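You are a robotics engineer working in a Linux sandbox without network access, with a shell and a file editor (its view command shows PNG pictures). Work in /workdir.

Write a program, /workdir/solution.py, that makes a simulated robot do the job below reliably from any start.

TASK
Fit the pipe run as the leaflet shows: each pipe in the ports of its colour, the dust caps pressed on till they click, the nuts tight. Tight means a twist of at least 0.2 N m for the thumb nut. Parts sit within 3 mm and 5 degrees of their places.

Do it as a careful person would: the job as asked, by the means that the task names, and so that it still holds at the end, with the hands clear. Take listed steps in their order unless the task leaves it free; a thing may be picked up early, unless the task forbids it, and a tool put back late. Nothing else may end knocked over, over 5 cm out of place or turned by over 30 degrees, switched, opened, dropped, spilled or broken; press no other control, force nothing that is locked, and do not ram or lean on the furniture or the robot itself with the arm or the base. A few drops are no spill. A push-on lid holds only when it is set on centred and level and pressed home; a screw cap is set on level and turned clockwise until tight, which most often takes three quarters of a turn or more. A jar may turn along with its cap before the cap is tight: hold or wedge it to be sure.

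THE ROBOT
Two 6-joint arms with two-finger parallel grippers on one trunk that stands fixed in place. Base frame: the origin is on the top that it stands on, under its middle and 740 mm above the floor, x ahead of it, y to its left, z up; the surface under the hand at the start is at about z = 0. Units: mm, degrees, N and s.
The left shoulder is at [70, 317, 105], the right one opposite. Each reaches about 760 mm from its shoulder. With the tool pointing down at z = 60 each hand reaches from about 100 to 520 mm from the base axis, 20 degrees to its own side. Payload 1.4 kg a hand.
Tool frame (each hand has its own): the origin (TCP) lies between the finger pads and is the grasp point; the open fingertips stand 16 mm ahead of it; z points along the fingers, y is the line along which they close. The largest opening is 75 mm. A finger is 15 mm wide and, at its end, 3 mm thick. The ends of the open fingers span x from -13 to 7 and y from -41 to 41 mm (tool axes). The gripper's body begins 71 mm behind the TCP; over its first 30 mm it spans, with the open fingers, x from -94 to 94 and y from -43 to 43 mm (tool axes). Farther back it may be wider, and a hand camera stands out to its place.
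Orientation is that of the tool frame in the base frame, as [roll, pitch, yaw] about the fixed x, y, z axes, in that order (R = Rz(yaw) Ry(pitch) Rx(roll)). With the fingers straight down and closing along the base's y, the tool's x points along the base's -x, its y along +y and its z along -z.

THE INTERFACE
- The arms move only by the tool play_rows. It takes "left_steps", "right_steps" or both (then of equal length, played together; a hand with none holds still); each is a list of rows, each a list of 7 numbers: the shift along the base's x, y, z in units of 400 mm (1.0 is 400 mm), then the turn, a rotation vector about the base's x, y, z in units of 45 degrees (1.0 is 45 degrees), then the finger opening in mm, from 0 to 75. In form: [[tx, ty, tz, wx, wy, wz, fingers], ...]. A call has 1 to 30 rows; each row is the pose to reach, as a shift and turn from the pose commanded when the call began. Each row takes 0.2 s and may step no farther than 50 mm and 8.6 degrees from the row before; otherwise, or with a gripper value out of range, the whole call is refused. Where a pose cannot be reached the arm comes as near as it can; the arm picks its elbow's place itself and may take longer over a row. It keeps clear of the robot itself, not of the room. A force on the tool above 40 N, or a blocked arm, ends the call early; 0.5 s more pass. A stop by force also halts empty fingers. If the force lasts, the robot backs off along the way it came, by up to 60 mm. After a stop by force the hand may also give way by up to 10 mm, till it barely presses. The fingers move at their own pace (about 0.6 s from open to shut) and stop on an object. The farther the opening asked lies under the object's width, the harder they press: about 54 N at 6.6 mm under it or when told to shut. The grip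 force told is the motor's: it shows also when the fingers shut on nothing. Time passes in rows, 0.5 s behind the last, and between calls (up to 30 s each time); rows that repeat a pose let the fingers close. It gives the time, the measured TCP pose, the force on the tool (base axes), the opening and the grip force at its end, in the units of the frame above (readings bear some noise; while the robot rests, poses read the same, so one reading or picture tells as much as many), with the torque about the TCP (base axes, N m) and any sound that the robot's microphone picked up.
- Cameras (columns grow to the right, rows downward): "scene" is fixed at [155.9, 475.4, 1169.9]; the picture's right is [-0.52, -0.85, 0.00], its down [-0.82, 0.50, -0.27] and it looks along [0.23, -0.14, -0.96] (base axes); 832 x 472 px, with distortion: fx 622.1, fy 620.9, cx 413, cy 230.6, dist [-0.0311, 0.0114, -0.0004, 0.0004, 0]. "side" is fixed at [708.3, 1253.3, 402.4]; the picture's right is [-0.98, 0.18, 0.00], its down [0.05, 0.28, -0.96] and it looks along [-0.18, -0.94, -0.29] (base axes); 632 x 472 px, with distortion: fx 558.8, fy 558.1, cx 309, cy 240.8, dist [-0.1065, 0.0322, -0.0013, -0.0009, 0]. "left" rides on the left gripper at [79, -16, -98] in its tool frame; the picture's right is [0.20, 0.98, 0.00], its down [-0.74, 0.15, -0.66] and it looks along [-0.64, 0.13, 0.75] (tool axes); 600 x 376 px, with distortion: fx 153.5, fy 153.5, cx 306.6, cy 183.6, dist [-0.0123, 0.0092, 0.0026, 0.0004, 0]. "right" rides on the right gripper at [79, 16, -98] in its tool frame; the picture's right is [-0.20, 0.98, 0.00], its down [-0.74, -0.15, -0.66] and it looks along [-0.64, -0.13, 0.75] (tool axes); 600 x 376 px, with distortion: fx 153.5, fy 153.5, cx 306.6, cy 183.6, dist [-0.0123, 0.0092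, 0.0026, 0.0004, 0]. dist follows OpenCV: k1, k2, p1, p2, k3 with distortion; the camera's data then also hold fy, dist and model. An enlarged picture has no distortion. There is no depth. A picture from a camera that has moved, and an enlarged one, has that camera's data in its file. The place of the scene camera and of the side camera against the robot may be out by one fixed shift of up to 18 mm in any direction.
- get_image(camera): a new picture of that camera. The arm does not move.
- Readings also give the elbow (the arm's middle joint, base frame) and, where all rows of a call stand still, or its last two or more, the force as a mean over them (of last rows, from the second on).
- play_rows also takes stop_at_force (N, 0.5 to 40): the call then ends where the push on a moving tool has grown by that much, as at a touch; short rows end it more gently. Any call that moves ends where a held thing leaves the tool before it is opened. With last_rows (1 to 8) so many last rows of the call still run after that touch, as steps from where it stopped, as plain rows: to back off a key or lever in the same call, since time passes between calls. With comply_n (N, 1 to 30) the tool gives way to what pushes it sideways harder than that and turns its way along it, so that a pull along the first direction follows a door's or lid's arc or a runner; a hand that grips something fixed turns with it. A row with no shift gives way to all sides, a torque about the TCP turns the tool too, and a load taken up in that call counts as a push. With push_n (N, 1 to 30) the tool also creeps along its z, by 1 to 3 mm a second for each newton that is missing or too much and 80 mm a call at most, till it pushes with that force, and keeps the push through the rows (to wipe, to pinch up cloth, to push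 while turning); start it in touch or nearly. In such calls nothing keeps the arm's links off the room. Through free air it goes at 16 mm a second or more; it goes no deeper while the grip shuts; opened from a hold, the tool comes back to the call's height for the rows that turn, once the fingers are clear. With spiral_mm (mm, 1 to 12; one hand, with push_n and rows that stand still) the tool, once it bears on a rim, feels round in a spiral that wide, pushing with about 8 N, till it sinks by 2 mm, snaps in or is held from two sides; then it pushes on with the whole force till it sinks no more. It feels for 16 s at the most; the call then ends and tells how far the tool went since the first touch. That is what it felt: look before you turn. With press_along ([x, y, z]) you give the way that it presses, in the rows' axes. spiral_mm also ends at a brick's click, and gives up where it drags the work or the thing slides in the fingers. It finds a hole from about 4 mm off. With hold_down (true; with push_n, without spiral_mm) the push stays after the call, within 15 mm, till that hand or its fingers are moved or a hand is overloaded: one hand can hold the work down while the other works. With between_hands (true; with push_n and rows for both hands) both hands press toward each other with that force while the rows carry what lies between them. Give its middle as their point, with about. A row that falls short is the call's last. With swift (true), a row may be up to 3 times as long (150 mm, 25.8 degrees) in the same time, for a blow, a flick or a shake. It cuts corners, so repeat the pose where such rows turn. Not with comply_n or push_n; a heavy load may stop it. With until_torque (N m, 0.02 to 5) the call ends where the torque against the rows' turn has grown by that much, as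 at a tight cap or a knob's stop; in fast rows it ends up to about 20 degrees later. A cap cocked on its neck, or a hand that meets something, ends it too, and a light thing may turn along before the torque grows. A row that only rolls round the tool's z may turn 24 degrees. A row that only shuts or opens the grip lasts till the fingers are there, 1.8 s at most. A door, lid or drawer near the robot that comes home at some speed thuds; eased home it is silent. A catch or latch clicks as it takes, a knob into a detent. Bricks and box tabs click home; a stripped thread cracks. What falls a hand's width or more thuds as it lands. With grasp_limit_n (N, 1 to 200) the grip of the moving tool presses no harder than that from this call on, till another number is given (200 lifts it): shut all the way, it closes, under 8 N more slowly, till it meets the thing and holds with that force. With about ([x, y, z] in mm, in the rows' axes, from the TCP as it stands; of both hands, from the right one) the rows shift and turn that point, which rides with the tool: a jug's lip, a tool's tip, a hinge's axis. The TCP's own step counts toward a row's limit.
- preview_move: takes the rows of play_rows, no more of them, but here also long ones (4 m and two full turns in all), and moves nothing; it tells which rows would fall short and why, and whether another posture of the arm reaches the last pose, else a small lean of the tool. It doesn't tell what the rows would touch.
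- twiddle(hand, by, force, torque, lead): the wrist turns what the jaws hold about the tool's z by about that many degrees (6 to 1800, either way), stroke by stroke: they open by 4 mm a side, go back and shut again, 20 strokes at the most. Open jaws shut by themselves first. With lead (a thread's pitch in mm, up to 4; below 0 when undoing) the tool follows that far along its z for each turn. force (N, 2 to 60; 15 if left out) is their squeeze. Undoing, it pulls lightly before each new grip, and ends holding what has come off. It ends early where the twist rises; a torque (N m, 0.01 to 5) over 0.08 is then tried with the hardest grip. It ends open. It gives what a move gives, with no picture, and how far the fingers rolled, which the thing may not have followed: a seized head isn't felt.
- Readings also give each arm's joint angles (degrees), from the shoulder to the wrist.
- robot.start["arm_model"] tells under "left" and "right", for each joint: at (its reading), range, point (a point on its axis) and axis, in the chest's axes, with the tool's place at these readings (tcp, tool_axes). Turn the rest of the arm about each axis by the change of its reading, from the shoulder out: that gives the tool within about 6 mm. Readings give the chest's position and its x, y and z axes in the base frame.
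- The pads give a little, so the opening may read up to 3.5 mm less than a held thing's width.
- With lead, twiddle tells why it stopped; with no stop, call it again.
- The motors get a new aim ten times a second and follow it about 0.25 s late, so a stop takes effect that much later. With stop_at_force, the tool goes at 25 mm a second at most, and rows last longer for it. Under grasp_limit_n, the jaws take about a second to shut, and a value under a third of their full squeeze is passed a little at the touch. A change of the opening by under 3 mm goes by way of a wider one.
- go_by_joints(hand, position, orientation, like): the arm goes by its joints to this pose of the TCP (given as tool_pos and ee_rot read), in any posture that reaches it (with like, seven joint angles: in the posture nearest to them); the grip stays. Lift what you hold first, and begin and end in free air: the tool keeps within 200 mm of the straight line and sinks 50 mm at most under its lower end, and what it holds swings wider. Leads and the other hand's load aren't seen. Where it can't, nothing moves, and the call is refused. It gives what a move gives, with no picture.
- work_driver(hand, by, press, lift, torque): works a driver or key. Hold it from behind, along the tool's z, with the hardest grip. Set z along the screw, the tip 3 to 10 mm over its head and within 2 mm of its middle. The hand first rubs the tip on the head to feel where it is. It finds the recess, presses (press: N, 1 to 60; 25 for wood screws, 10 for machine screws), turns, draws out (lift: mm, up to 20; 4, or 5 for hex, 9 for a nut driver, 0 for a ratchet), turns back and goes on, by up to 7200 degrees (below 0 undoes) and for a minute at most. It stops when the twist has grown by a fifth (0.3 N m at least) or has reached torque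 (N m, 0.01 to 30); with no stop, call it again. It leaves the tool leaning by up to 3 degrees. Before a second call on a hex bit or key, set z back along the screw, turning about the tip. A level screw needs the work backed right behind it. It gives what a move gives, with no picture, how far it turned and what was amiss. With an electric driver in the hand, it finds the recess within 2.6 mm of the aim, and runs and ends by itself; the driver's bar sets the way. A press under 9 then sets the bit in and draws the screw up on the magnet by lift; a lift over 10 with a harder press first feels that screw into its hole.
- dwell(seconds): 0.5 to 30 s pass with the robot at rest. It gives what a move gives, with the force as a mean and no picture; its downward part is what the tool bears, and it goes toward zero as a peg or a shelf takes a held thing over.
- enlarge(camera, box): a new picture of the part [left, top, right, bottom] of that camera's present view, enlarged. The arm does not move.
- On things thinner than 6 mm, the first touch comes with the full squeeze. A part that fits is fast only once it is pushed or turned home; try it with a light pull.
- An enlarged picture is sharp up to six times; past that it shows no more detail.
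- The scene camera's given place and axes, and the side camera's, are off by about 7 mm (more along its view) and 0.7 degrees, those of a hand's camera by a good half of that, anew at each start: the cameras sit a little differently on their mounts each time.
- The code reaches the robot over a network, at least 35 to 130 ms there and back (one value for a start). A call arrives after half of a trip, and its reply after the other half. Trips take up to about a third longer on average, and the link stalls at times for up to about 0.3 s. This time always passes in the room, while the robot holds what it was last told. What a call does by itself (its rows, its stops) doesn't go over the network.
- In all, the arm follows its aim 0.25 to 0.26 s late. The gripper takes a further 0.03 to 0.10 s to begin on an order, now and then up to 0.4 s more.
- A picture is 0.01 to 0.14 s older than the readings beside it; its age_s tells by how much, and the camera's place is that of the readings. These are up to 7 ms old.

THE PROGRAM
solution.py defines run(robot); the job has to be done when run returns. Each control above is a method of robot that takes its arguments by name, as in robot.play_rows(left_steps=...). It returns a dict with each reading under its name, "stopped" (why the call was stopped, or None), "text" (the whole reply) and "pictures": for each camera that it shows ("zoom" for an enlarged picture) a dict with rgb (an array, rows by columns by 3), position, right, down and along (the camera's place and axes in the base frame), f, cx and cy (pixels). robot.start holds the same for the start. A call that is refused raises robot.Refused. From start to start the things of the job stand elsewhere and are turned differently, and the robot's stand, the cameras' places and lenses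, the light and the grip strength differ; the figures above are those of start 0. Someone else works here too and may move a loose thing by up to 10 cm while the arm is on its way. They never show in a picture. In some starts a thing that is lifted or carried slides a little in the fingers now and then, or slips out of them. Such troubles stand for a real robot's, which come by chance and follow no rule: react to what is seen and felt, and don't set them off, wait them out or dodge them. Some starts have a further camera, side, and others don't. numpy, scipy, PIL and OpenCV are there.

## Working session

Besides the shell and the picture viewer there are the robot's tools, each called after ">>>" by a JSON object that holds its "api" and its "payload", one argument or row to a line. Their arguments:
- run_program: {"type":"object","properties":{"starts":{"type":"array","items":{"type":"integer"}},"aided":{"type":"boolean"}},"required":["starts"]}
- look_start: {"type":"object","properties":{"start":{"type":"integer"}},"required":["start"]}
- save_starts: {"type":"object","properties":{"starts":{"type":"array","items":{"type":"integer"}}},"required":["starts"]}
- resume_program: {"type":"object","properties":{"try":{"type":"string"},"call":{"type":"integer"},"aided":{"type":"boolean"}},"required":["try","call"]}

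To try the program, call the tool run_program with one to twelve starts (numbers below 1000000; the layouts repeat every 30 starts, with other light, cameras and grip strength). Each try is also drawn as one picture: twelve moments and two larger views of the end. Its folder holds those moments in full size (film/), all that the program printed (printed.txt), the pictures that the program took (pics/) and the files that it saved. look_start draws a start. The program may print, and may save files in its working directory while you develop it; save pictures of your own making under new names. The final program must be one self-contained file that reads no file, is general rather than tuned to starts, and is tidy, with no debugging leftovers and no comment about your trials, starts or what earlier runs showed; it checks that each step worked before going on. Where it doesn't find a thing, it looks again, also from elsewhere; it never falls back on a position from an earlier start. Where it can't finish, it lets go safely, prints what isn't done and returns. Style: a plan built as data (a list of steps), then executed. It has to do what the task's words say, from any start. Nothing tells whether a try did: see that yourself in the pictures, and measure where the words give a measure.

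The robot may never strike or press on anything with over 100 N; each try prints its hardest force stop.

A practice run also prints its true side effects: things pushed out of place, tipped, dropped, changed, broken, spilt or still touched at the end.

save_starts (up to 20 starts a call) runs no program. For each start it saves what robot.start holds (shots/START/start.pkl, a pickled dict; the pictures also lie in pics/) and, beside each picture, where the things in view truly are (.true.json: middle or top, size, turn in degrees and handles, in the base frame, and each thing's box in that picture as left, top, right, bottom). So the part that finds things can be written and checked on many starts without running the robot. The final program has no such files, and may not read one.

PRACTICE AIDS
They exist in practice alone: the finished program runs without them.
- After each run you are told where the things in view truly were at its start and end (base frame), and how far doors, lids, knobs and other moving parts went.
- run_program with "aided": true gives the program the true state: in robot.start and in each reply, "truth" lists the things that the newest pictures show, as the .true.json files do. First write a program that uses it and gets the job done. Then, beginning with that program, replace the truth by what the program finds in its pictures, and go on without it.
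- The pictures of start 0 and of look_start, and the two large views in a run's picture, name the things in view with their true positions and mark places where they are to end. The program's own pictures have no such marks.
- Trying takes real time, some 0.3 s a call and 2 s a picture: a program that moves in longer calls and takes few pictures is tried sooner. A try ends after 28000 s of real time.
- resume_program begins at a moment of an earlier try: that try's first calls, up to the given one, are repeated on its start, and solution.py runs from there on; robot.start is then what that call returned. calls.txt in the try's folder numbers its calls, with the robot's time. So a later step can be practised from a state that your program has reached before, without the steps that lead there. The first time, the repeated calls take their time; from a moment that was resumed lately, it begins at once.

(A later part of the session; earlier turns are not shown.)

```bash
cd /workdir && cat src/i_skills.py
```

```text
# ---------------------------------------------------------------- handling the parts

PADS = np.array([(0.0, -6.0, 9.0), (0.0, 6.0, 9.0)])
JOINT_COARSENESS = np.array([30, 0.3, 4, 0.3, 0.3, 0.1])
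SEARCH = np.array([(0, 0), (0, 0), (0, 1.5), (0, -1.5), (1.5, 0), (-1.5, 0), (0, 3), (0, -3), (2.2, 1.5), (-2.2, -1.5)])
THREAD_LENGTH, THREAD_PITCH, TIGHT = 7.0, 1.25, 0.8


class Lost(Trouble):
    """A thing is not where it was believed to be."""


def close_in(arm, errors, weight):
    """One small move that lessens errors(q), rows of x, y and z in mm, made with the joints that are best at it."""
    now = errors(arm.q)
    rates = np.stack([(errors(arm.q + 0.1 * joint) - now) / 0.1 for joint in np.eye(6)], -1)
    A, b = (rates * np.array(weight)[:, None]).reshape(-1, 6), -(now * weight).ravel()
    arm.trim(np.linalg.solve(A.T @ A + np.diag(JOINT_COARSENESS ** 2), A.T @ b))


def squared(kind, held):
    """A thing's pose in the tool once the pads have turned its sides flat against them. A pipe stays as it is."""
    if kind.stand:
        return held
    flat = np.cross(held[:3, 1], (0.0, 1.0, 0.0))
    swing = turn(np.degrees(np.arcsin(np.linalg.norm(flat))) * unit(flat) * np.sign(held[1, 1]))
    return pose(PADS.mean(0), swing) @ pose(-PADS.mean(0)) @ held


class Handling:
    """One carry as it is done: the arm takes the thing, and sets it down or guides it onto its seat."""

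    def __init__(self, lookout, carry):
        self.lookout, self.scene, self.fixture = lookout, lookout.scene, lookout.fixture
        self.carry, self.arm, self.thing, self.kind = carry, carry.arm, carry.thing, carry.thing.kind
        self.planned = squared(self.kind, inv(carry.grip))
        self.goal, self.rise = inv(self.fixture.where()) @ carry.goal @ carry.grip @ self.planned, 0.0

    def grasp_pose(self):
        return self.thing.where() @ self.carry.turn @ self.carry.grip

    def sight(self, shift):
        """Looks at the loose thing, which may have been moved by about this much."""
        slack = resting_spread(self.kind, shift, shift / 2) * (1 if self.kind.round else 9, 1, 0.1, 0.3, 0.1, 1)
        self.scene.loosen(self.thing, slack)
        pictures = [self.lookout.snap(self.arm, self.thing)]
        if not self.lookout.correct(self.arm, self.thing, pictures, 0.35, 0.7 if self.kind.stand else 0.56):
            raise Lost(f"the {self.kind.name} is not where it was")

    def pick_up(self):
        arm = self.arm
        arm.set_grip(self.kind.width + 2 * SIDE_ROOM)
        self.lookout.travel(arm, arm.joints(backed(self.grasp_pose(), LOOK_FROM)))
        for _ in range(3):
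            self.sight(3.0)
            if np.linalg.norm(backed(self.grasp_pose(), LOOK_FROM)[:3, 3] - arm.where()[:3, 3]) < 8:
                break
            arm.glide(backed(self.grasp_pose(), LOOK_FROM))
        arm.glide(backed(self.grasp_pose(), LOOK_CLOSE))
        self.sight(0.4)
        self.grasp(self.grasp_pose(), self.carry.grip)
        arm.glide(raised(arm.where(), LIFT), stride=CREEP)

    def reach(self, tool):
        """Brings the open fingers to this pose, from behind it."""
        arm = self.arm
        behind = np.linalg.norm(tool[:3, 3] - arm.where()[:3, 3])
        arm.glide(backed(tool, 0.6 * behind), backed(tool, 1.0), stride=8)
        for _ in range(5):
            miss = (place(arm.where(), PADS) - place(tool, PADS)).mean(0)
            dbg("grasp miss", miss, "push", arm.push())  #dbg
            if abs(miss[2]) < 1.2 and np.linalg.norm(miss) < 2.2 or arm.push() > 6:
                break
            close_in(arm, lambda q: place(arm.where(q), PADS) - place(tool, PADS), (0.7, 0.7, 0.7))
        if np.linalg.norm(miss) > 4:
            raise Trouble(f"something is in the way of the fingers at the {self.kind.name}")

    def grasp(self, tool, grip_pose):
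        arm, kind = self.arm, self.kind
        self.reach(tool)
        off = nudge_of(inv(arm.where()) @ tool) * (1, 0, 1, kind.stand > 0, 1, 0)
        arm.set_grip(0)
        dbg("closed", arm.width, arm.squeeze, "off", off)  #dbg
        if not self.holding():
            raise Lost(f"the fingers missed the {kind.name}")
        self.scene.put(self.thing, nudge(off) @ squared(kind, inv(grip_pose)), arm, np.zeros((6, 6)))
        self.scene.loosen(self.thing, self.play_in_grip(1.0, 1.2) + spread_of(0, 0, 0, 2.5 * (kind.stand > 0), 0, 0))

    def holding(self):
        return abs(self.arm.width - self.kind.width + 1) < 3.5 and self.arm.squeeze > 8

    def play_in_grip(self, shift, swing):
        """The spread of a thing that may have slid this far between the pads, and swung about the closing line."""
        to_thing = carry_over(inv(self.thing.pose) @ pose(PADS.mean(0)))
        return to_thing @ spread_of(shift, 0.3, 0.8 * shift, 0.5, swing, 0.5) @ to_thing.T

    def check_hold(self):
        """Looks at how the thing sits in the fingers, and tells whether it has slid."""
        arm, thing, before = self.arm, self.thing, self.thing.where()
        if not self.holding():
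            raise Lost(f"the {self.kind.name} slipped out")
        pictures = [self.lookout.snap(arm, thing, thing.kind.around(before, 8))]
        fits = []
        for slack in ((3, 3), (7, 12)):
            if not fits or fits[0].support < 0.55:
                loose = self.play_in_grip(*slack) + spread_of(0, 0, 0, slack[1] * (self.kind.stand > 0), 0, 0)
                fits.append(fit_body(pictures, arm.camera(), self.kind.solids, before, loose, self.scene.in_view(arm, thing)))
        fit = fits[-1] if fits[-1].support > fits[0].support + 0.05 else fits[0]
        moves = place(fit.pose, self.kind.tips) - place(before, self.kind.tips)
        across = np.linalg.norm(np.cross(moves, unit(place(before, self.kind.tips) - arm.camera()[:3, 3])), axis=1).max()
        slid = fit.support > 0.3 and across > 1.5
        dbg("hold", "across", across, "sup", fit.support, nudge_of(inv(before) @ fit.pose), "SLID" * int(slid))  #dbg
        if slid:
            self.scene.put(thing, inv(arm.where()) @ fit.pose, arm, self.play_in_grip(2, 2) + spread_of(0, 0, 0, 2 * (self.kind.stand > 0), 0, 0))
        self.lookout.correct(arm, thing, pictures, 0.25)
        return slid

    def check_reach(self):
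        """Makes sure that the thing, as it now sits in the fingers, is held well and can be brought to its goal."""
        off = nudge_of(pose(-PADS.mean(0)) @ self.thing.pose @ inv(self.planned) @ pose(PADS.mean(0)))
        space = Space(self.scene, self.arm, self.kind.width + 4, self.thing)
        ends = self.arm.joints(np.array([self.tool_at(0), self.tool_at(self.rise + HOVER)]))
        dbg("off plan", off, "room", joint_room(ends), "gap", space.gaps(ends[0]) if joint_room(ends[0]) > -9 else None)  #dbg
        loosely = off[2] > 5 or self.kind.round and abs(off[0]) > 5
        if loosely or joint_room(ends).min() < -2 or (space.gaps(ends[0]) + BULK_ALLOWANCE).min() < -1.5:
            raise Trouble(f"the {self.kind.name} sits badly in the fingers")

    def misses(self, q=None):
        """How far each tip of the held thing lies from where it is to end, in the goal's axes."""
        return place(inv(self.fixture.where() @ self.goal) @ self.arm.where(q) @ self.thing.pose, self.kind.tips) - self.kind.tips

    def height(self):
        return self.misses()[:, 2].max()

    def tool_at(self, height, yaw=0.0):
        return self.fixture.where() @ self.goal @ flat_pose(0, 0, height, yaw) @ inv(self.thing.pose)

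    def sight_fixture(self, points):
        return self.lookout.correct(self.arm, self.fixture, [self.lookout.snap(self.arm, self.fixture, points)], 0.3)

    def take_aim(self):
        """Looks at the held thing and at its seat."""
        if self.check_hold():
            self.check_reach()
        points = np.vstack([self.kind.around(self.fixture.where() @ self.goal, 45), self.kind.around(self.thing.where(), 5)])
        if not self.sight_fixture(points) and not self.sight_fixture(None):
            raise Trouble("the base plate does not show where it should")

    def step_to(self, height, aside=0.0):
        wanted = np.c_[aside + np.zeros((len(self.kind.tips), 2)), np.full(len(self.kind.tips), height)]
        close_in(self.arm, lambda q: self.misses(q) - wanted, (1.0, 1.0, 0.5))
        dbg("step", height, "miss", self.misses().ravel(), "lag", self.arm.aim - self.arm.q, "F", self.arm.force, "push", self.arm.push())  #dbg

    def line_up(self, aside):
        """Brings the tips just over their holes or pins, or this far beside them."""
        for _ in range(3):
            misses = self.misses()
            if np.abs(misses[:, :2]).max() > 5 or np.abs(misses[:, 2] - self.rise - 6).max() > 5.5:
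                self.arm.glide(self.tool_at(self.rise + 7), stride=CREEP)
                self.take_aim()
        for _ in range(6):
            misses = self.misses()
            if np.abs(misses[:, :2] - aside).max() < 0.4 and np.abs(misses[:, 2] - self.rise - 2.5).max() < 2:
                break
            self.step_to(np.clip(misses[:, 2].mean(), self.rise + 2, self.rise + 3), aside)

    def sink(self, height, aside, force):
        """Lowers the thing by small steps until it is down to this height or bears on something with this force."""
        for _ in range(14):
            before = self.misses()[:, 2].mean()
            self.step_to(before - 2, aside)
            if self.height() < height or self.arm.push() > force and self.misses()[:, 2].mean() > before - 1:
                break

    def enter(self, seat, attempt):
        """Brings the thing over its seat, and tries there and then beside there, until the attempt finds no tip blocked."""
        self.rise, blocked = seat.rise, np.ones(len(self.kind.tips), bool)
        self.check_hold()
        self.check_reach()
        self.lookout.travel(self.arm, self.arm.joints(self.tool_at(self.rise + HOVER)))
        self.take_aim()
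        for x, y in SEARCH:
            aside = np.c_[x + 0 * blocked, y * blocked]
            self.line_up(aside)
            blocked = attempt(aside)
            if not blocked.any():
                return
            dbg("ON RIM", x, y, self.misses().ravel())  #dbg
            self.withdraw(7)
            self.take_aim()
        raise Trouble(f"the {self.kind.name} does not go on")

    def slip_in(self, aside):
        """Lowers the tips into their holes or over their pins, and tells which of them are blocked."""
        self.sink(self.rise - (5 if self.kind.round else 7), aside, 4.5)
        if not self.kind.round:
            self.check_hold()
        misses = self.misses()
        return (misses[:, 2] > self.rise - 4) | (np.linalg.norm(misses[:, :2], axis=1) > 4.5)

    def withdraw(self, clear):
        """Lifts the held thing until its tips are this far above their holes or pins."""
        for _ in range(8):
            misses = self.misses()
            if misses[:, 2].min() > self.rise + clear - 3 or np.abs(misses[:, :2]).max() > 15:
                break
            self.arm.glide(self.tool_at(min(self.rise + clear, misses[:, 2].mean() + 20)), stride=CREEP)

    def lower(self):
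        """Slides the thing down its guides to just above its seat."""
        stalls = 0
        while self.height() > 7:
            before = self.height()
            self.arm.glide(self.tool_at(max(2.0, before - 20)), stride=CREEP)
            dbg("lower", self.misses().ravel(), "push", self.arm.push())  #dbg
            stalls += self.height() > before - 2
            if stalls > 3:
                raise Trouble(f"the {self.kind.name} jams")

    def clicked(self):
        return any("snap" in sound or "click" in sound for sound in self.arm.sounds)

    def press(self, forces, done):
        for force in forces:
            self.arm.bear(force)
            dbg("press", force, self.misses().ravel(), "F", self.arm.force, "push", self.arm.push(), self.arm.sounds)  #dbg
            if done():
                break

    def let_go(self, above=0.0):
        self.scene.put(self.thing, raised(self.goal, above), self.fixture, spread_of(0.4, 0.4, 0.7, 0.3, 0.3, 0.3))
        self.arm.bear(0)
        self.arm.set_grip(self.kind.width + 2 * LET_GO)

    def gap_to_seat(self):
        """Draws back, and sees how far the thing stands above its seat."""
        arm, thing = self.arm, self.thing
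        for back in (LIFT, 15.0):
            arm.glide(backed(arm.where(), back))
            self.scene.put(thing, self.goal, self.fixture, spread_of(0.5, 0.5, 3.5, 1, 1 if self.kind.round else 2, 0.3))
            self.sight_fixture(self.kind.around(thing.where(), 45))
            if self.lookout.correct(arm, thing, [self.lookout.snap(arm, thing)], 0.35):
                gaps = place(inv(self.goal) @ thing.pose, self.kind.tips)[:, 2] - self.kind.tips[:, 2]
                dbg("SEATED", self.kind.name, gaps)  #dbg
                return gaps.max()
        raise Lost(f"the {self.kind.name} is not on its seat")

    def seat_with(self, seat, press_home):
        """Puts the thing on its seat, and takes hold of it again for as long as it is not home."""
        self.enter(seat, self.slip_in)
        for attempt in range(3):
            self.lower()
            home, held = press_home(attempt), self.thing.pose
            self.let_go()
            if self.gap_to_seat() < 2 + 0.4 * attempt and home:
                self.scene.put(self.thing, self.goal, self.fixture, spread_of(0.4, 0.4, 0.7, 0.3, 0.3, 0.3))
                return
            self.grasp(self.thing.where() @ inv(held), inv(held))
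            if self.height() > self.rise - 4:
                self.withdraw(HOVER)
                self.enter(seat, self.slip_in)
        raise Trouble(f"the {self.kind.name} does not go home")

    def push_on(self, seat):
        def press_home(attempt):
            self.press((3, 6, 10) if attempt == 0 else (6, 12, 18), lambda: attempt == 0 and self.height() < 1)
            return True
        self.seat_with(seat, press_home)

    def click_on(self, seat):
        def press_home(attempt):
            self.press((5, 9, 13, 18, 26), self.clicked)
            return self.clicked() or attempt > 0
        self.arm.sounds.clear()
        self.seat_with(seat, press_home)

    def catch_thread(self, aside):
        """Rests the nut on its stud, turns it a little, and tells by a light pull whether it is still loose."""
        arm = self.arm
        self.sink(self.rise - 4, aside, 3.0)
        rest = self.height()
        arm.follow([arm.joints(self.tool_at(rest - 3, yaw)) for yaw in np.arange(-7.5, -61, -7.5)], SLOW, 8.0)
        rest = self.height()
        arm.glide(self.tool_at(rest + 8, -60), stride=CREEP)
        dbg("nut pulled", rest, self.height() - rest, arm.force, arm.sounds)  #dbg
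        return np.array([self.height() > rest + 4.5])

    def holds_twist(self):
        """Twists the nut with the hardest grip, and tells whether it stands against that."""
        self.arm.set_grip(0)
        for twist in (0.55 * TIGHT, TIGHT, TIGHT, TIGHT):
            before = self.arm.q[5]  #dbg
            self.arm.bear(0, twist)
            dbg("twist", twist, "turned", before - self.arm.q[5], self.arm.twist())  #dbg
            if self.arm.twist() > 0.7 * TIGHT:
                return self.holding()
            if self.arm.twist() < 0.25 * twist:
                break
        return False

    def tighten(self):
        """Runs the nut down stroke by stroke with a grip that slips before it can do harm, and then twists it tight."""
        arm, nut, opening = self.arm, self.thing, self.kind.width + 2 * LET_GO
        middle = raised(self.goal, THREAD_LENGTH / 2)
        stroke = inv(self.fixture.where()) @ best_stroke(Space(self.scene, arm, opening, nut), self.kind, self.fixture.where() @ middle)
        dbg("stroke", len(stroke), turn_of(stroke[0, :3, :3] @ TOOL_DOWN))  #dbg
        arm.glide(backed(arm.where(), LIFT))
        self.lookout.travel(arm, arm.joints(backed(self.fixture.where() @ stroke[0], LIFT)))
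        self.sight_fixture(self.kind.around(nut.where(), 70))
        self.reach(self.fixture.where() @ stroke[0])
        back, forth = (arm.joints(raised(self.fixture.where() @ stroke, by)) for by in (0.0, -1.0))
        turns, stiff = 0.0, False
        while turns < THREAD_LENGTH / THREAD_PITCH + 4:
            if (stiff or turns > THREAD_LENGTH / THREAD_PITCH + 0.5) and self.holds_twist():
                return
            arm.set_grip(self.kind.width - 3.5)
            if not self.holding():
                raise Lost("the thumb nut is not on its stud")
            for piece in np.array_split(np.arange(1, len(stroke)), 1 if turns < 4.3 else (len(stroke) + 7) // 9):
                arm.follow(list(forth[piece]), SLOW + 4, 8.0)
                turns, stiff = turns + len(piece) * STROKE_STEP / 360, arm.twist() > 0.4
                dbg("turned", turns, "twist", arm.twist(), "lag", arm.aim - arm.q, "M", DBG["plays"][-1]["moment"], arm.width, arm.squeeze)  #dbg
                if stiff:
                    break
            arm.set_grip(opening)
            arm.follow(list(back[piece[-1] - 1::-1]), SLOW + 4, 8.0)
        raise Trouble("the thumb nut does not come tight")

    def screw_on(self, seat):
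        self.enter(seat, self.catch_thread)
        self.let_go(THREAD_LENGTH)
        for _ in range(3):
            try:
                self.tighten()
                self.let_go()
                if self.gap_to_seat() < 3:
                    return
            except Lost:
                raise
            except Trouble as trouble:  #dbg
                dbg("TROUBLE nut", trouble)  #dbg
                self.let_go(THREAD_LENGTH)  #dbg
            except Trouble:
                self.let_go(THREAD_LENGTH)
        raise Trouble("the thumb nut does not go down tight")

    def set_down(self):
        arm, thing, kind = self.arm, self.thing, self.kind
        self.check_hold()
        self.lookout.travel(arm, arm.joints(self.tool_at(LIFT)))
        self.check_hold()
        arm.glide(self.tool_at(LIFT - 10), self.tool_at(5), stride=CREEP)
        self.sink(-12, 0.0, 2.5)
        T = thing.where()
        dbg("set down", self.misses().ravel())  #dbg
        arm.bear(0)
        self.scene.put(thing, flat_pose(*T[:2, 3], kind.stand, yaw_of(T)), None, resting_spread(kind, 3, 1))
        arm.set_grip(kind.width + 2 * SIDE_ROOM)
        arm.glide(backed(arm.where(), LOOK_FROM))

    def put_aside(self):
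        """Takes the held thing off its guides, if it is on them, and sets it down on a free spot."""
        self.withdraw(HOVER)
        self.check_hold()
        self.goal, self.rise = inv(self.fixture.where()) @ spot_for_held(self.scene, self.fixture, self.thing), 0.0
        self.set_down()


class Fitter(Lookout):
    """Fits the parts one after another, and picks up again after what goes wrong."""

    handling = None

    def fill(self, seat, skill):
        """Brings a part to this seat and makes it fast there."""
        mishaps = 0
        for _ in range(12):
            try:
                self.recover(mishaps)
                loose = [part for part in self.parts if part.kind is seat.kind and part.parent is None]
                if not set(loose) & set(self.scene.things):
                    self.survey()
                found = [part for part in loose if part in self.scene.things]
                if not found:
                    raise Trouble(f"no {seat.kind.name} was found")
                carry, final = best_carry(self.scene, self.fixture, found, seat)
                dbg("carry", carry.arm.hand, turn_of(carry.grip[:3, :3] @ TOOL_DOWN), carry.grip[:3, 3], "from", carry.thing.where()[:3, 3].round(), "to", carry.goal[:3, 3].round())  #dbg
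                self.handling = Handling(self, carry)
                self.handling.pick_up()
                if final:
                    skill(self.handling, seat)
                else:
                    self.handling.set_down()
                self.handling = None
                if final:
                    return
            except Trouble as trouble:
                dbg("TROUBLE", type(trouble).__name__, trouble)  #dbg
                self.arms[0].robot.get_image(camera="scene")  #dbg
                mishaps += 1 if self.handling else 4
                if mishaps > 7 or self.handling and self.handling.thing.parent is self.fixture and not isinstance(trouble, Lost):
                    raise
        raise Trouble(f"the {seat.kind.name} could not be fitted")

    def recover(self, mishaps):
        """Frees the hand after a carry that went wrong, and finds the thing again, with its neighbours if it went wrong before."""
        if self.handling is None:
            return
        arm, thing = self.handling.arm, self.handling.thing
        if thing.parent is arm and self.handling.holding():
            self.handling.put_aside()
        last, self.handling = thing.where()[:3, 3], None
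        if thing.parent is arm:
            self.forget(thing)
        arm.set_grip(max(arm.width + 6, thing.kind.width + 2 * LET_GO))
        if arm.where()[2, 3] < 160:
            arm.glide(backed(arm.where(), LIFT))
        near = [part for part in self.parts if part.parent is None and np.linalg.norm(part.where()[:3, 3] - last) < 180]
        self.survey(last, 6, [thing] + near * (mishaps > 1))

    def stand_back(self):
        """Sets down what a hand still holds, and takes both hands away from the work."""
        for tidy in [lambda: self.recover(0)] + [lambda arm=arm: self.travel(arm, arm.rest) for arm in self.arms]:
            try:
                tidy()
            except Trouble as trouble:
                print(f"While standing back: {trouble}.")
```

```bash
cd /workdir && cat src/f_arm.py src/z_run.py src/y_dbg.py
```

```text
# ---------------------------------------------------------------- driving an arm

IDLE_LAG, LAG_PER_LOAD = np.array([0.47, 0.42, 0.5, 0.68, 0.58, 0.62]), np.array([0, 0.08, 0.085, 0.15, 0.9, 0])
LAG_BIAS = np.array([0, -0.13, -0.13, 0, 0, 0])
GEAR_PLAY = np.array([0.18, 0.05, 0.02, 0.05, 0.08, 0.05])
JOINT_SPRING = np.radians([80.0, 80.0, 80.0, 25.0, 10.0, 10.0])
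HOME = np.array([0.0, -35.0, 110.0, 80.0, 0.0, 0.0])
OPEN = 75.0
FAST, SLOW, CREEP = 36.0, 14.0, 6.0


class Trouble(Exception):
    """A step did not go as planned."""


def friction_lag(q, way):
    """How far each joint trails its aim while it turns this way (from -1 to 1)."""
    return LAG_BIAS + way * (IDLE_LAG + LAG_PER_LOAD * np.abs(weight_torques(q)))


class Arm:
    """Moves one arm along paths of joint readings, with commands that lead each joint by its friction's lag."""

    def __init__(self, robot, hand):
        self.robot, self.hand = robot, hand
        self.terms, self.parent, self.gain = ARM_TERMS.copy(), None, np.ones(3)
        self.lens = Picture(robot.start["pictures"][hand])
        self.q = self.aim = self.rest = joints_of(hand, robot.start[hand + "_joint angles"])
        self.grip, self.sounds = OPEN, []
        self.read(robot.start)
        self.last_look = self.where()

    def where(self, q=None):
        """The true pose of the tool, as far as it is known."""
        q = self.q if q is None else q
        before, behind = arm_ends(self.hand, self.terms)
        return before @ forward(self.hand, q + joint_errors(q, self.terms)) @ behind

    def camera(self, q=None):
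        mount = self.terms[MOUNT]
        return self.where(q) @ shifted(camera_mount(self.hand), mount[:3]) @ pose(R=turn(mount[3:]))

    def joints(self, T):
        """The readings at which the tool truly has this pose, or each of a stack of poses."""
        before, behind = arm_ends(self.hand, self.terms)
        q = inverse(self.hand, inv(before) @ T @ inv(behind))
        return q - joint_errors(q - joint_errors(q, self.terms), self.terms)

    def link_balls(self, q):
        """Balls along the upper arm (the first four), the forearm and the wrist."""
        _, shoulder, elbow, knuckle, wrist, _ = place(arm_ends(self.hand, self.terms)[0], chain(self.hand, q)[1])
        balls = [(*(shoulder + share * (elbow - shoulder)), 42) for share in (0.2, 0.4, 0.6, 0.8)]
        balls += [(*(elbow + share * (knuckle - elbow)), 55 if share in (0, 1) else 42) for share in (0, 0.25, 0.5, 0.75, 1)]
        return np.array(balls + [(*wrist, 74)])

    def solids(self, q=None):
        """The arm as a list of (solids, pose), for what it hides."""
        q = self.q if q is None else q
        _, shoulder, elbow, knuckle, wrist, _ = chain(self.hand, q)[1]
        links = [Rod(shoulder, elbow, 40), Rod(elbow, knuckle, 40), Rod(knuckle, wrist, 36)] + foot_solids(self.hand)
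        return [(links, arm_ends(self.hand, self.terms)[0]), (gripper_solids(self.width), self.where(q))]

    def read(self, reply):
        name = self.hand + "_"
        turned = Rotation.from_euler("xyz", reply[name + "ee_rot"], degrees=True).as_matrix()
        motors = joints_of(self.hand, reply[name + "joint angles"])
        again = inverse(self.hand, pose(reply[name + "tool_pos"], turned))
        if np.abs(again - motors).max() < 0.4:
            motors = (motors + again) / 2
        self.q = np.clip(self.q, motors - GEAR_PLAY, motors + GEAR_PLAY)
        self.width, self.squeeze = max(0.0, reply[name + "grip_width"]), reply[name + "grasp_force"]
        self.force = np.array(reply[name + "force"])
        self.sounds += [line for line in reply.get("text", "").splitlines() if line.startswith("heard")]

    def anchor(self):
        """Makes the commanded pose known, by commanding the present one outright."""
        aim = np.clip(self.q, JOINT_LOW + 1, JOINT_HIGH - 1)
        T = forward(self.hand, aim)
        angles = Rotation.from_matrix(T[:3, :3]).as_euler("xyz", degrees=True)
        self.aim = aim
        try:
            self.read(self.robot.go_by_joints(hand=self.hand, position=list(T[:3, 3]), orientation=list(angles)))
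        except self.robot.Refused:
            dbg("ANCHOR REFUSED")  #dbg
            self.play([aim])

    def play(self, aims):
        aims = [np.clip(aim, JOINT_LOW, JOINT_HIGH) for aim in aims]
        aims = [q for a, b in zip([self.aim] + aims, aims) for q in self.rows_between(a, b, 46.0, 8.3)]
        for first in range(0, len(aims), 30):
            origin, rows = forward(self.hand, self.aim), []
            for aim in aims[first:first + 30]:
                T = forward(self.hand, aim)
                rows.append([*(T[:3, 3] - origin[:3, 3]) / 400, *turn_of(T[:3, :3] @ origin[:3, :3].T) / 45, self.grip])
            try:
                reply = self.robot.play_rows(**{self.hand + "_steps": rows})
            except self.robot.Refused as refusal:
                raise Trouble(f"a move of the {self.hand} arm was refused: {refusal}") from None
            self.aim = aim
            self.read(reply)
            dbg_play(self, reply)  #dbg
            if reply["stopped"]:
                dbg("STOPPED", reply["stopped"], self.force, self.width, reply["text"][:300])  #dbg
                self.anchor()
                raise Trouble(f"the {self.hand} arm was stopped: {reply['stopped']}")

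    def rows_between(self, a, b, stride, swing):
        """Even steps from a to b, none of which shifts the tool by more than stride or turns it by more than swing."""
        rates = np.array([jacobian(self.hand, q) @ (b - a) for q in (a, (a + b) / 2, b)])
        shift, turned = (np.linalg.norm(part, axis=1).max() for part in (rates[:, :3], rates[:, 3:]))
        count = int(max(1, np.ceil(max(shift / stride, turned / swing, np.abs(b - a).max() / swing))))
        return [a + (b - a) * (k + 1) / count for k in range(count)]

    def follow(self, path, stride=FAST, swing=None):
        """Goes through the joint readings of path, by at most stride mm and swing degrees a row."""
        aims, last, lead = [], self.q, self.eased(0.9)
        for point in path:
            moving = np.abs(point - last) > 0.12
            lead = np.where(moving, friction_lag(point, np.sign(point - last)), lead)
            point = np.where(moving, point, last)
            aims += [q + lead for q in self.rows_between(last, point, stride, swing or min(7.0, stride / 3))]
            aims += aims[-1:] * (stride > 20)
            self.q, last = np.where(np.abs(point - last) > 1, point - lead, self.q), point
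        self.play(aims + aims[-1:])
        if stride > 20 and np.abs(self.q - last).max() > 4:
            self.anchor()
            raise Trouble(f"the {self.hand} arm fell short")

    def eased(self, share):
        """The joints' present lag, cut down to this share of what friction can hold."""
        return np.clip(self.aim - self.q, friction_lag(self.q, -share), friction_lag(self.q, share))

    def glide(self, *poses, stride=SLOW):
        """Takes the tool along straight lines through these poses."""
        stops = []
        for start, end in zip((self.where(),) + poses, poses):
            way = nudge_of(inv(start) @ end)
            count = int(np.linalg.norm(way[:3]) / 18) + 1
            stops += [start @ nudge(way * (k + 1) / count) for k in range(count)]
        path = self.joints(np.array(stops))
        if joint_room(path).min() < -3:
            raise Trouble(f"the {self.hand} arm cannot go straight on")
        self.follow(list(path), stride)

    def trim(self, change):
        """Turns the joints by these small angles, and eases the pull on those that are to stay."""
        lag, way = self.aim - self.q, np.sign(change)
        lead = np.where(way * lag > way * friction_lag(self.q, 0.6 * way), lag, friction_lag(self.q, 0.75 * way))
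        aim = self.q + np.where(np.abs(change) > 0.04, change + lead, self.eased(0.6))
        self.play([(self.aim + 2 * aim) / 3, aim, aim])

    def lead_for(self, push=0.0, twist=0.0):
        """How far each joint's aim must lead for the tool to push down (N) and to twist clockwise (N m) that hard."""
        rates = jacobian(self.hand, self.q)
        return -(np.degrees(rates[2]) / 1000 * push + rates[5] * twist) / JOINT_SPRING

    def bear(self, push=0.0, twist=0.0):
        """Pushes and twists from where the tool is, on top of what the joints' friction takes."""
        lead = self.lead_for(push, twist)
        aim = self.q + lead + friction_lag(self.q, 0.8 * np.clip(lead / 0.4, -1, 1))
        self.play([(2 * self.aim + aim) / 3, (self.aim + 2 * aim) / 3, aim, aim])

    def push(self):
        """About how hard the tool pushes down, by how far the shoulder trails its aim."""
        return (self.aim - self.q - friction_lag(self.q, 1.0))[1] / self.lead_for(1.0)[1]

    def twist(self):
        """About how hard the tool twists clockwise, by how far the last joint trails its aim."""
        return (self.aim - self.q - friction_lag(self.q, -1.0))[5] / self.lead_for(0.0, 1.0)[5]

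        self.grip = float(np.clip(opening, 0, OPEN))
        self.play([self.aim] * 3)

    def picture(self, window=(0, 0, 600, 376)):
        picture = Picture(self.robot.enlarge(camera=self.hand, box=[int(v) for v in window])["pictures"]["zoom"])
        dbg_picture(picture)  #dbg
        return picture

    def window(self, points, margin=6.0):
        """The part of the camera's view that holds those of these points that it can see."""
        uv = self.lens.pixels(place(inv(self.camera()), points))
        uv = uv[self.lens.inside(uv, -10)]
        if not len(uv):
            raise Trouble(f"the {self.hand} camera cannot see the place")
        low, high, size = uv.min(0) - margin, uv.max(0) + margin, self.lens.size
        extent = size * np.clip(((high - low) / size).max(), 1 / 6, 1)
        corner = np.clip((low + high - extent) / 2, 0, size - extent)
        return np.r_[corner, corner + extent].round()


# ---------------------------------------------------------------- the job

PLAN = [
    ("press the dust caps on", cap_seats(), Handling.click_on),
    ("lay the black blocks", block_seats("black"), Handling.push_on),
    ("plug in the short pipes", pipe_seats("yellow", "blue", "red"), Handling.push_on),
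    ("lay the brown blocks", block_seats("brown"), Handling.push_on),
    ("plug in the long pipes", pipe_seats("purple", "green"), Handling.push_on),
    ("lay the cream blocks", block_seats("cream"), Handling.push_on),
    ("tighten the thumb nuts", nut_seats(), Handling.screw_on),
]


def run(robot):
    robot = Counted(robot)  #dbg
    todo = [(name, seat, skill) for name, seats, skill in PLAN for seat in seats]
    fitter = Fitter(robot, [seat.kind for _, seat, _ in todo])
    if RESUME:  #dbg
        fitter = dbg_load(RESUME, robot); del todo[:len(todo) - fitter.left]; fitter.get_bearings = fitter.survey = lambda: None  #dbg
    try:
        fitter.get_bearings()
        fitter.survey()
        while todo:
            fitter.left = len(todo); vars(fitter).pop("get_bearings", 0); vars(fitter).pop("survey", 0); dbg_snap(fitter, f"{19 - len(todo)} {todo[0][1].kind.name}")  #dbg
            _, seat, skill = todo[0]
            fitter.fill(seat, skill)
            todo.pop(0)
    except Trouble as trouble:
        print(f"Stopped, since {trouble}.")
    except Exception:  #dbg
        print(traceback.format_exc()[-400:]); dbg_save(); return  #dbg
    fitter.stand_back()
    print("Not done: " + "; ".join(dict.fromkeys(name for name, _, _ in todo)) + "." if todo else "The pipe run is fitted.")
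    print(19 - len(todo), DBG["t"], DBG["pics"], round(time.time() - DBG["wall"]), sum("TROUBLE" in l for l in DBG["lines"])); dbg_save()  #dbg


# ---------------------------------------------------------------- development only
import pickle, time, base64, zlib, traceback
np.set_printoptions(precision=2, suppress=True, linewidth=220)
DBG = dict(calls=0, pics=0, t=0.0, notes=[], lines=[], plays=[], snaps={}, wall=time.time())


class Counted:
    def __init__(self, robot):
        self._robot, self.start, self.Refused = robot, robot.start, robot.Refused

    def __getattr__(self, name):
        def call(**k):
            DBG["calls"] += 1
            r = getattr(self._robot, name)(**k)
            DBG["t"] = r.get("t", DBG["t"])
            return r
        return call


def dbg(*a):
    def f(x):
        if isinstance(x, (float, np.floating)): return f"{x:.2f}"
        if isinstance(x, tuple): return "(" + " ".join(map(f, x)) + ")"
        return str(x)
    DBG["lines"].append(f"[{DBG['calls']} {DBG['t']:.0f}s] " + " ".join(map(f, a)))


def dbg_play(arm, reply):
    DBG["plays"].append(dict(call=DBG["calls"], h=arm.hand, t=reply["t"], aim=arm.aim.copy(), q=arm.q.copy(), force=arm.force, moment=reply.get(arm.hand + "_moment"), width=arm.width,
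                             squeeze=arm.squeeze, text=reply["text"], T=arm.where()))


def dbg_picture(picture):
    DBG["pics"] += 1
    picture.index, picture.call = DBG["pics"], DBG["calls"]


def dbg_fit(tag, job, arm, thing, pictures, fit, seen, guess=None):
    guess = thing.where() if guess is None else guess
    dbg(tag, arm.hand[0], thing.kind.name, "pic", [p.call for p in pictures], "ok" if seen else "NO", "sup", fit.support, "n", int(fit.count), "moved", nudge_of(inv(guess) @ fit.pose).round(1),
        "at", fit.pose[:3, 3].round())
    DBG["notes"].append(dict(tag=tag, call=DBG["calls"], h=arm.hand, kind=thing.kind.name, pics=[p.call for p in pictures], camera=arm.camera(), guess=guess, pose=fit.pose, seen=seen,
                             support=fit.support, count=fit.count, width=arm.width, tool=arm.where(), q=arm.q.copy(), gain=arm.gain, spread=getattr(fit, "spread", None),
                             others=[(t.kind.name, t.where()) for t in job.scene.things if t is not thing]))


def all_kinds():
    return {k.name: k for k in list(KINDS.values()) + [FIXTURE, TRAY, LEAFLET, ROOM]}


class Saver(pickle.Pickler):
    def persistent_id(self, o):
        if isinstance(o, Kind): return "K" + o.name
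        if isinstance(o, Counted): return "R"
        if isinstance(o, Picture): return "P" + zlib.compress(pickle.dumps({k: v for k, v in vars(o).items() if k not in ("rgb", "features", "slopes")})).hex()
        if isinstance(o, type) and o.__name__ in globals() and globals()[o.__name__] is o and hasattr(o, "__dict__") and o.__module__ == Kind.__module__: return "C" + o.__name__


def dbg_snap(job, label):
    import io
    b = io.BytesIO(); Saver(b, 2).dump(job)
    DBG["snaps"][DBG["calls"]] = (label, zlib.compress(b.getvalue()))
    dbg("SNAP", label)
    dbg_save()


def dbg_load(data, robot):
    import io

    class Loader(pickle.Unpickler):
        def persistent_load(self, k):
            if k[0] == "K": return all_kinds()[k[1:]]
            if k[0] == "C": return globals()[k[1:]]
            if k[0] == "P":
                p = Picture.__new__(Picture); vars(p).update(pickle.loads(zlib.decompress(bytes.fromhex(k[1:])))); p.rgb = np.zeros((376, 600, 3), np.uint8); return p
            return robot
    return Loader(io.BytesIO(zlib.decompress(data))).load()


def dbg_save():
    open("log.txt", "w").write("\n".join(DBG["lines"]) + "\n")
    pickle.dump({k: DBG[k] for k in ("notes", "plays", "snaps")}, open("log.pkl", "wb"))
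```

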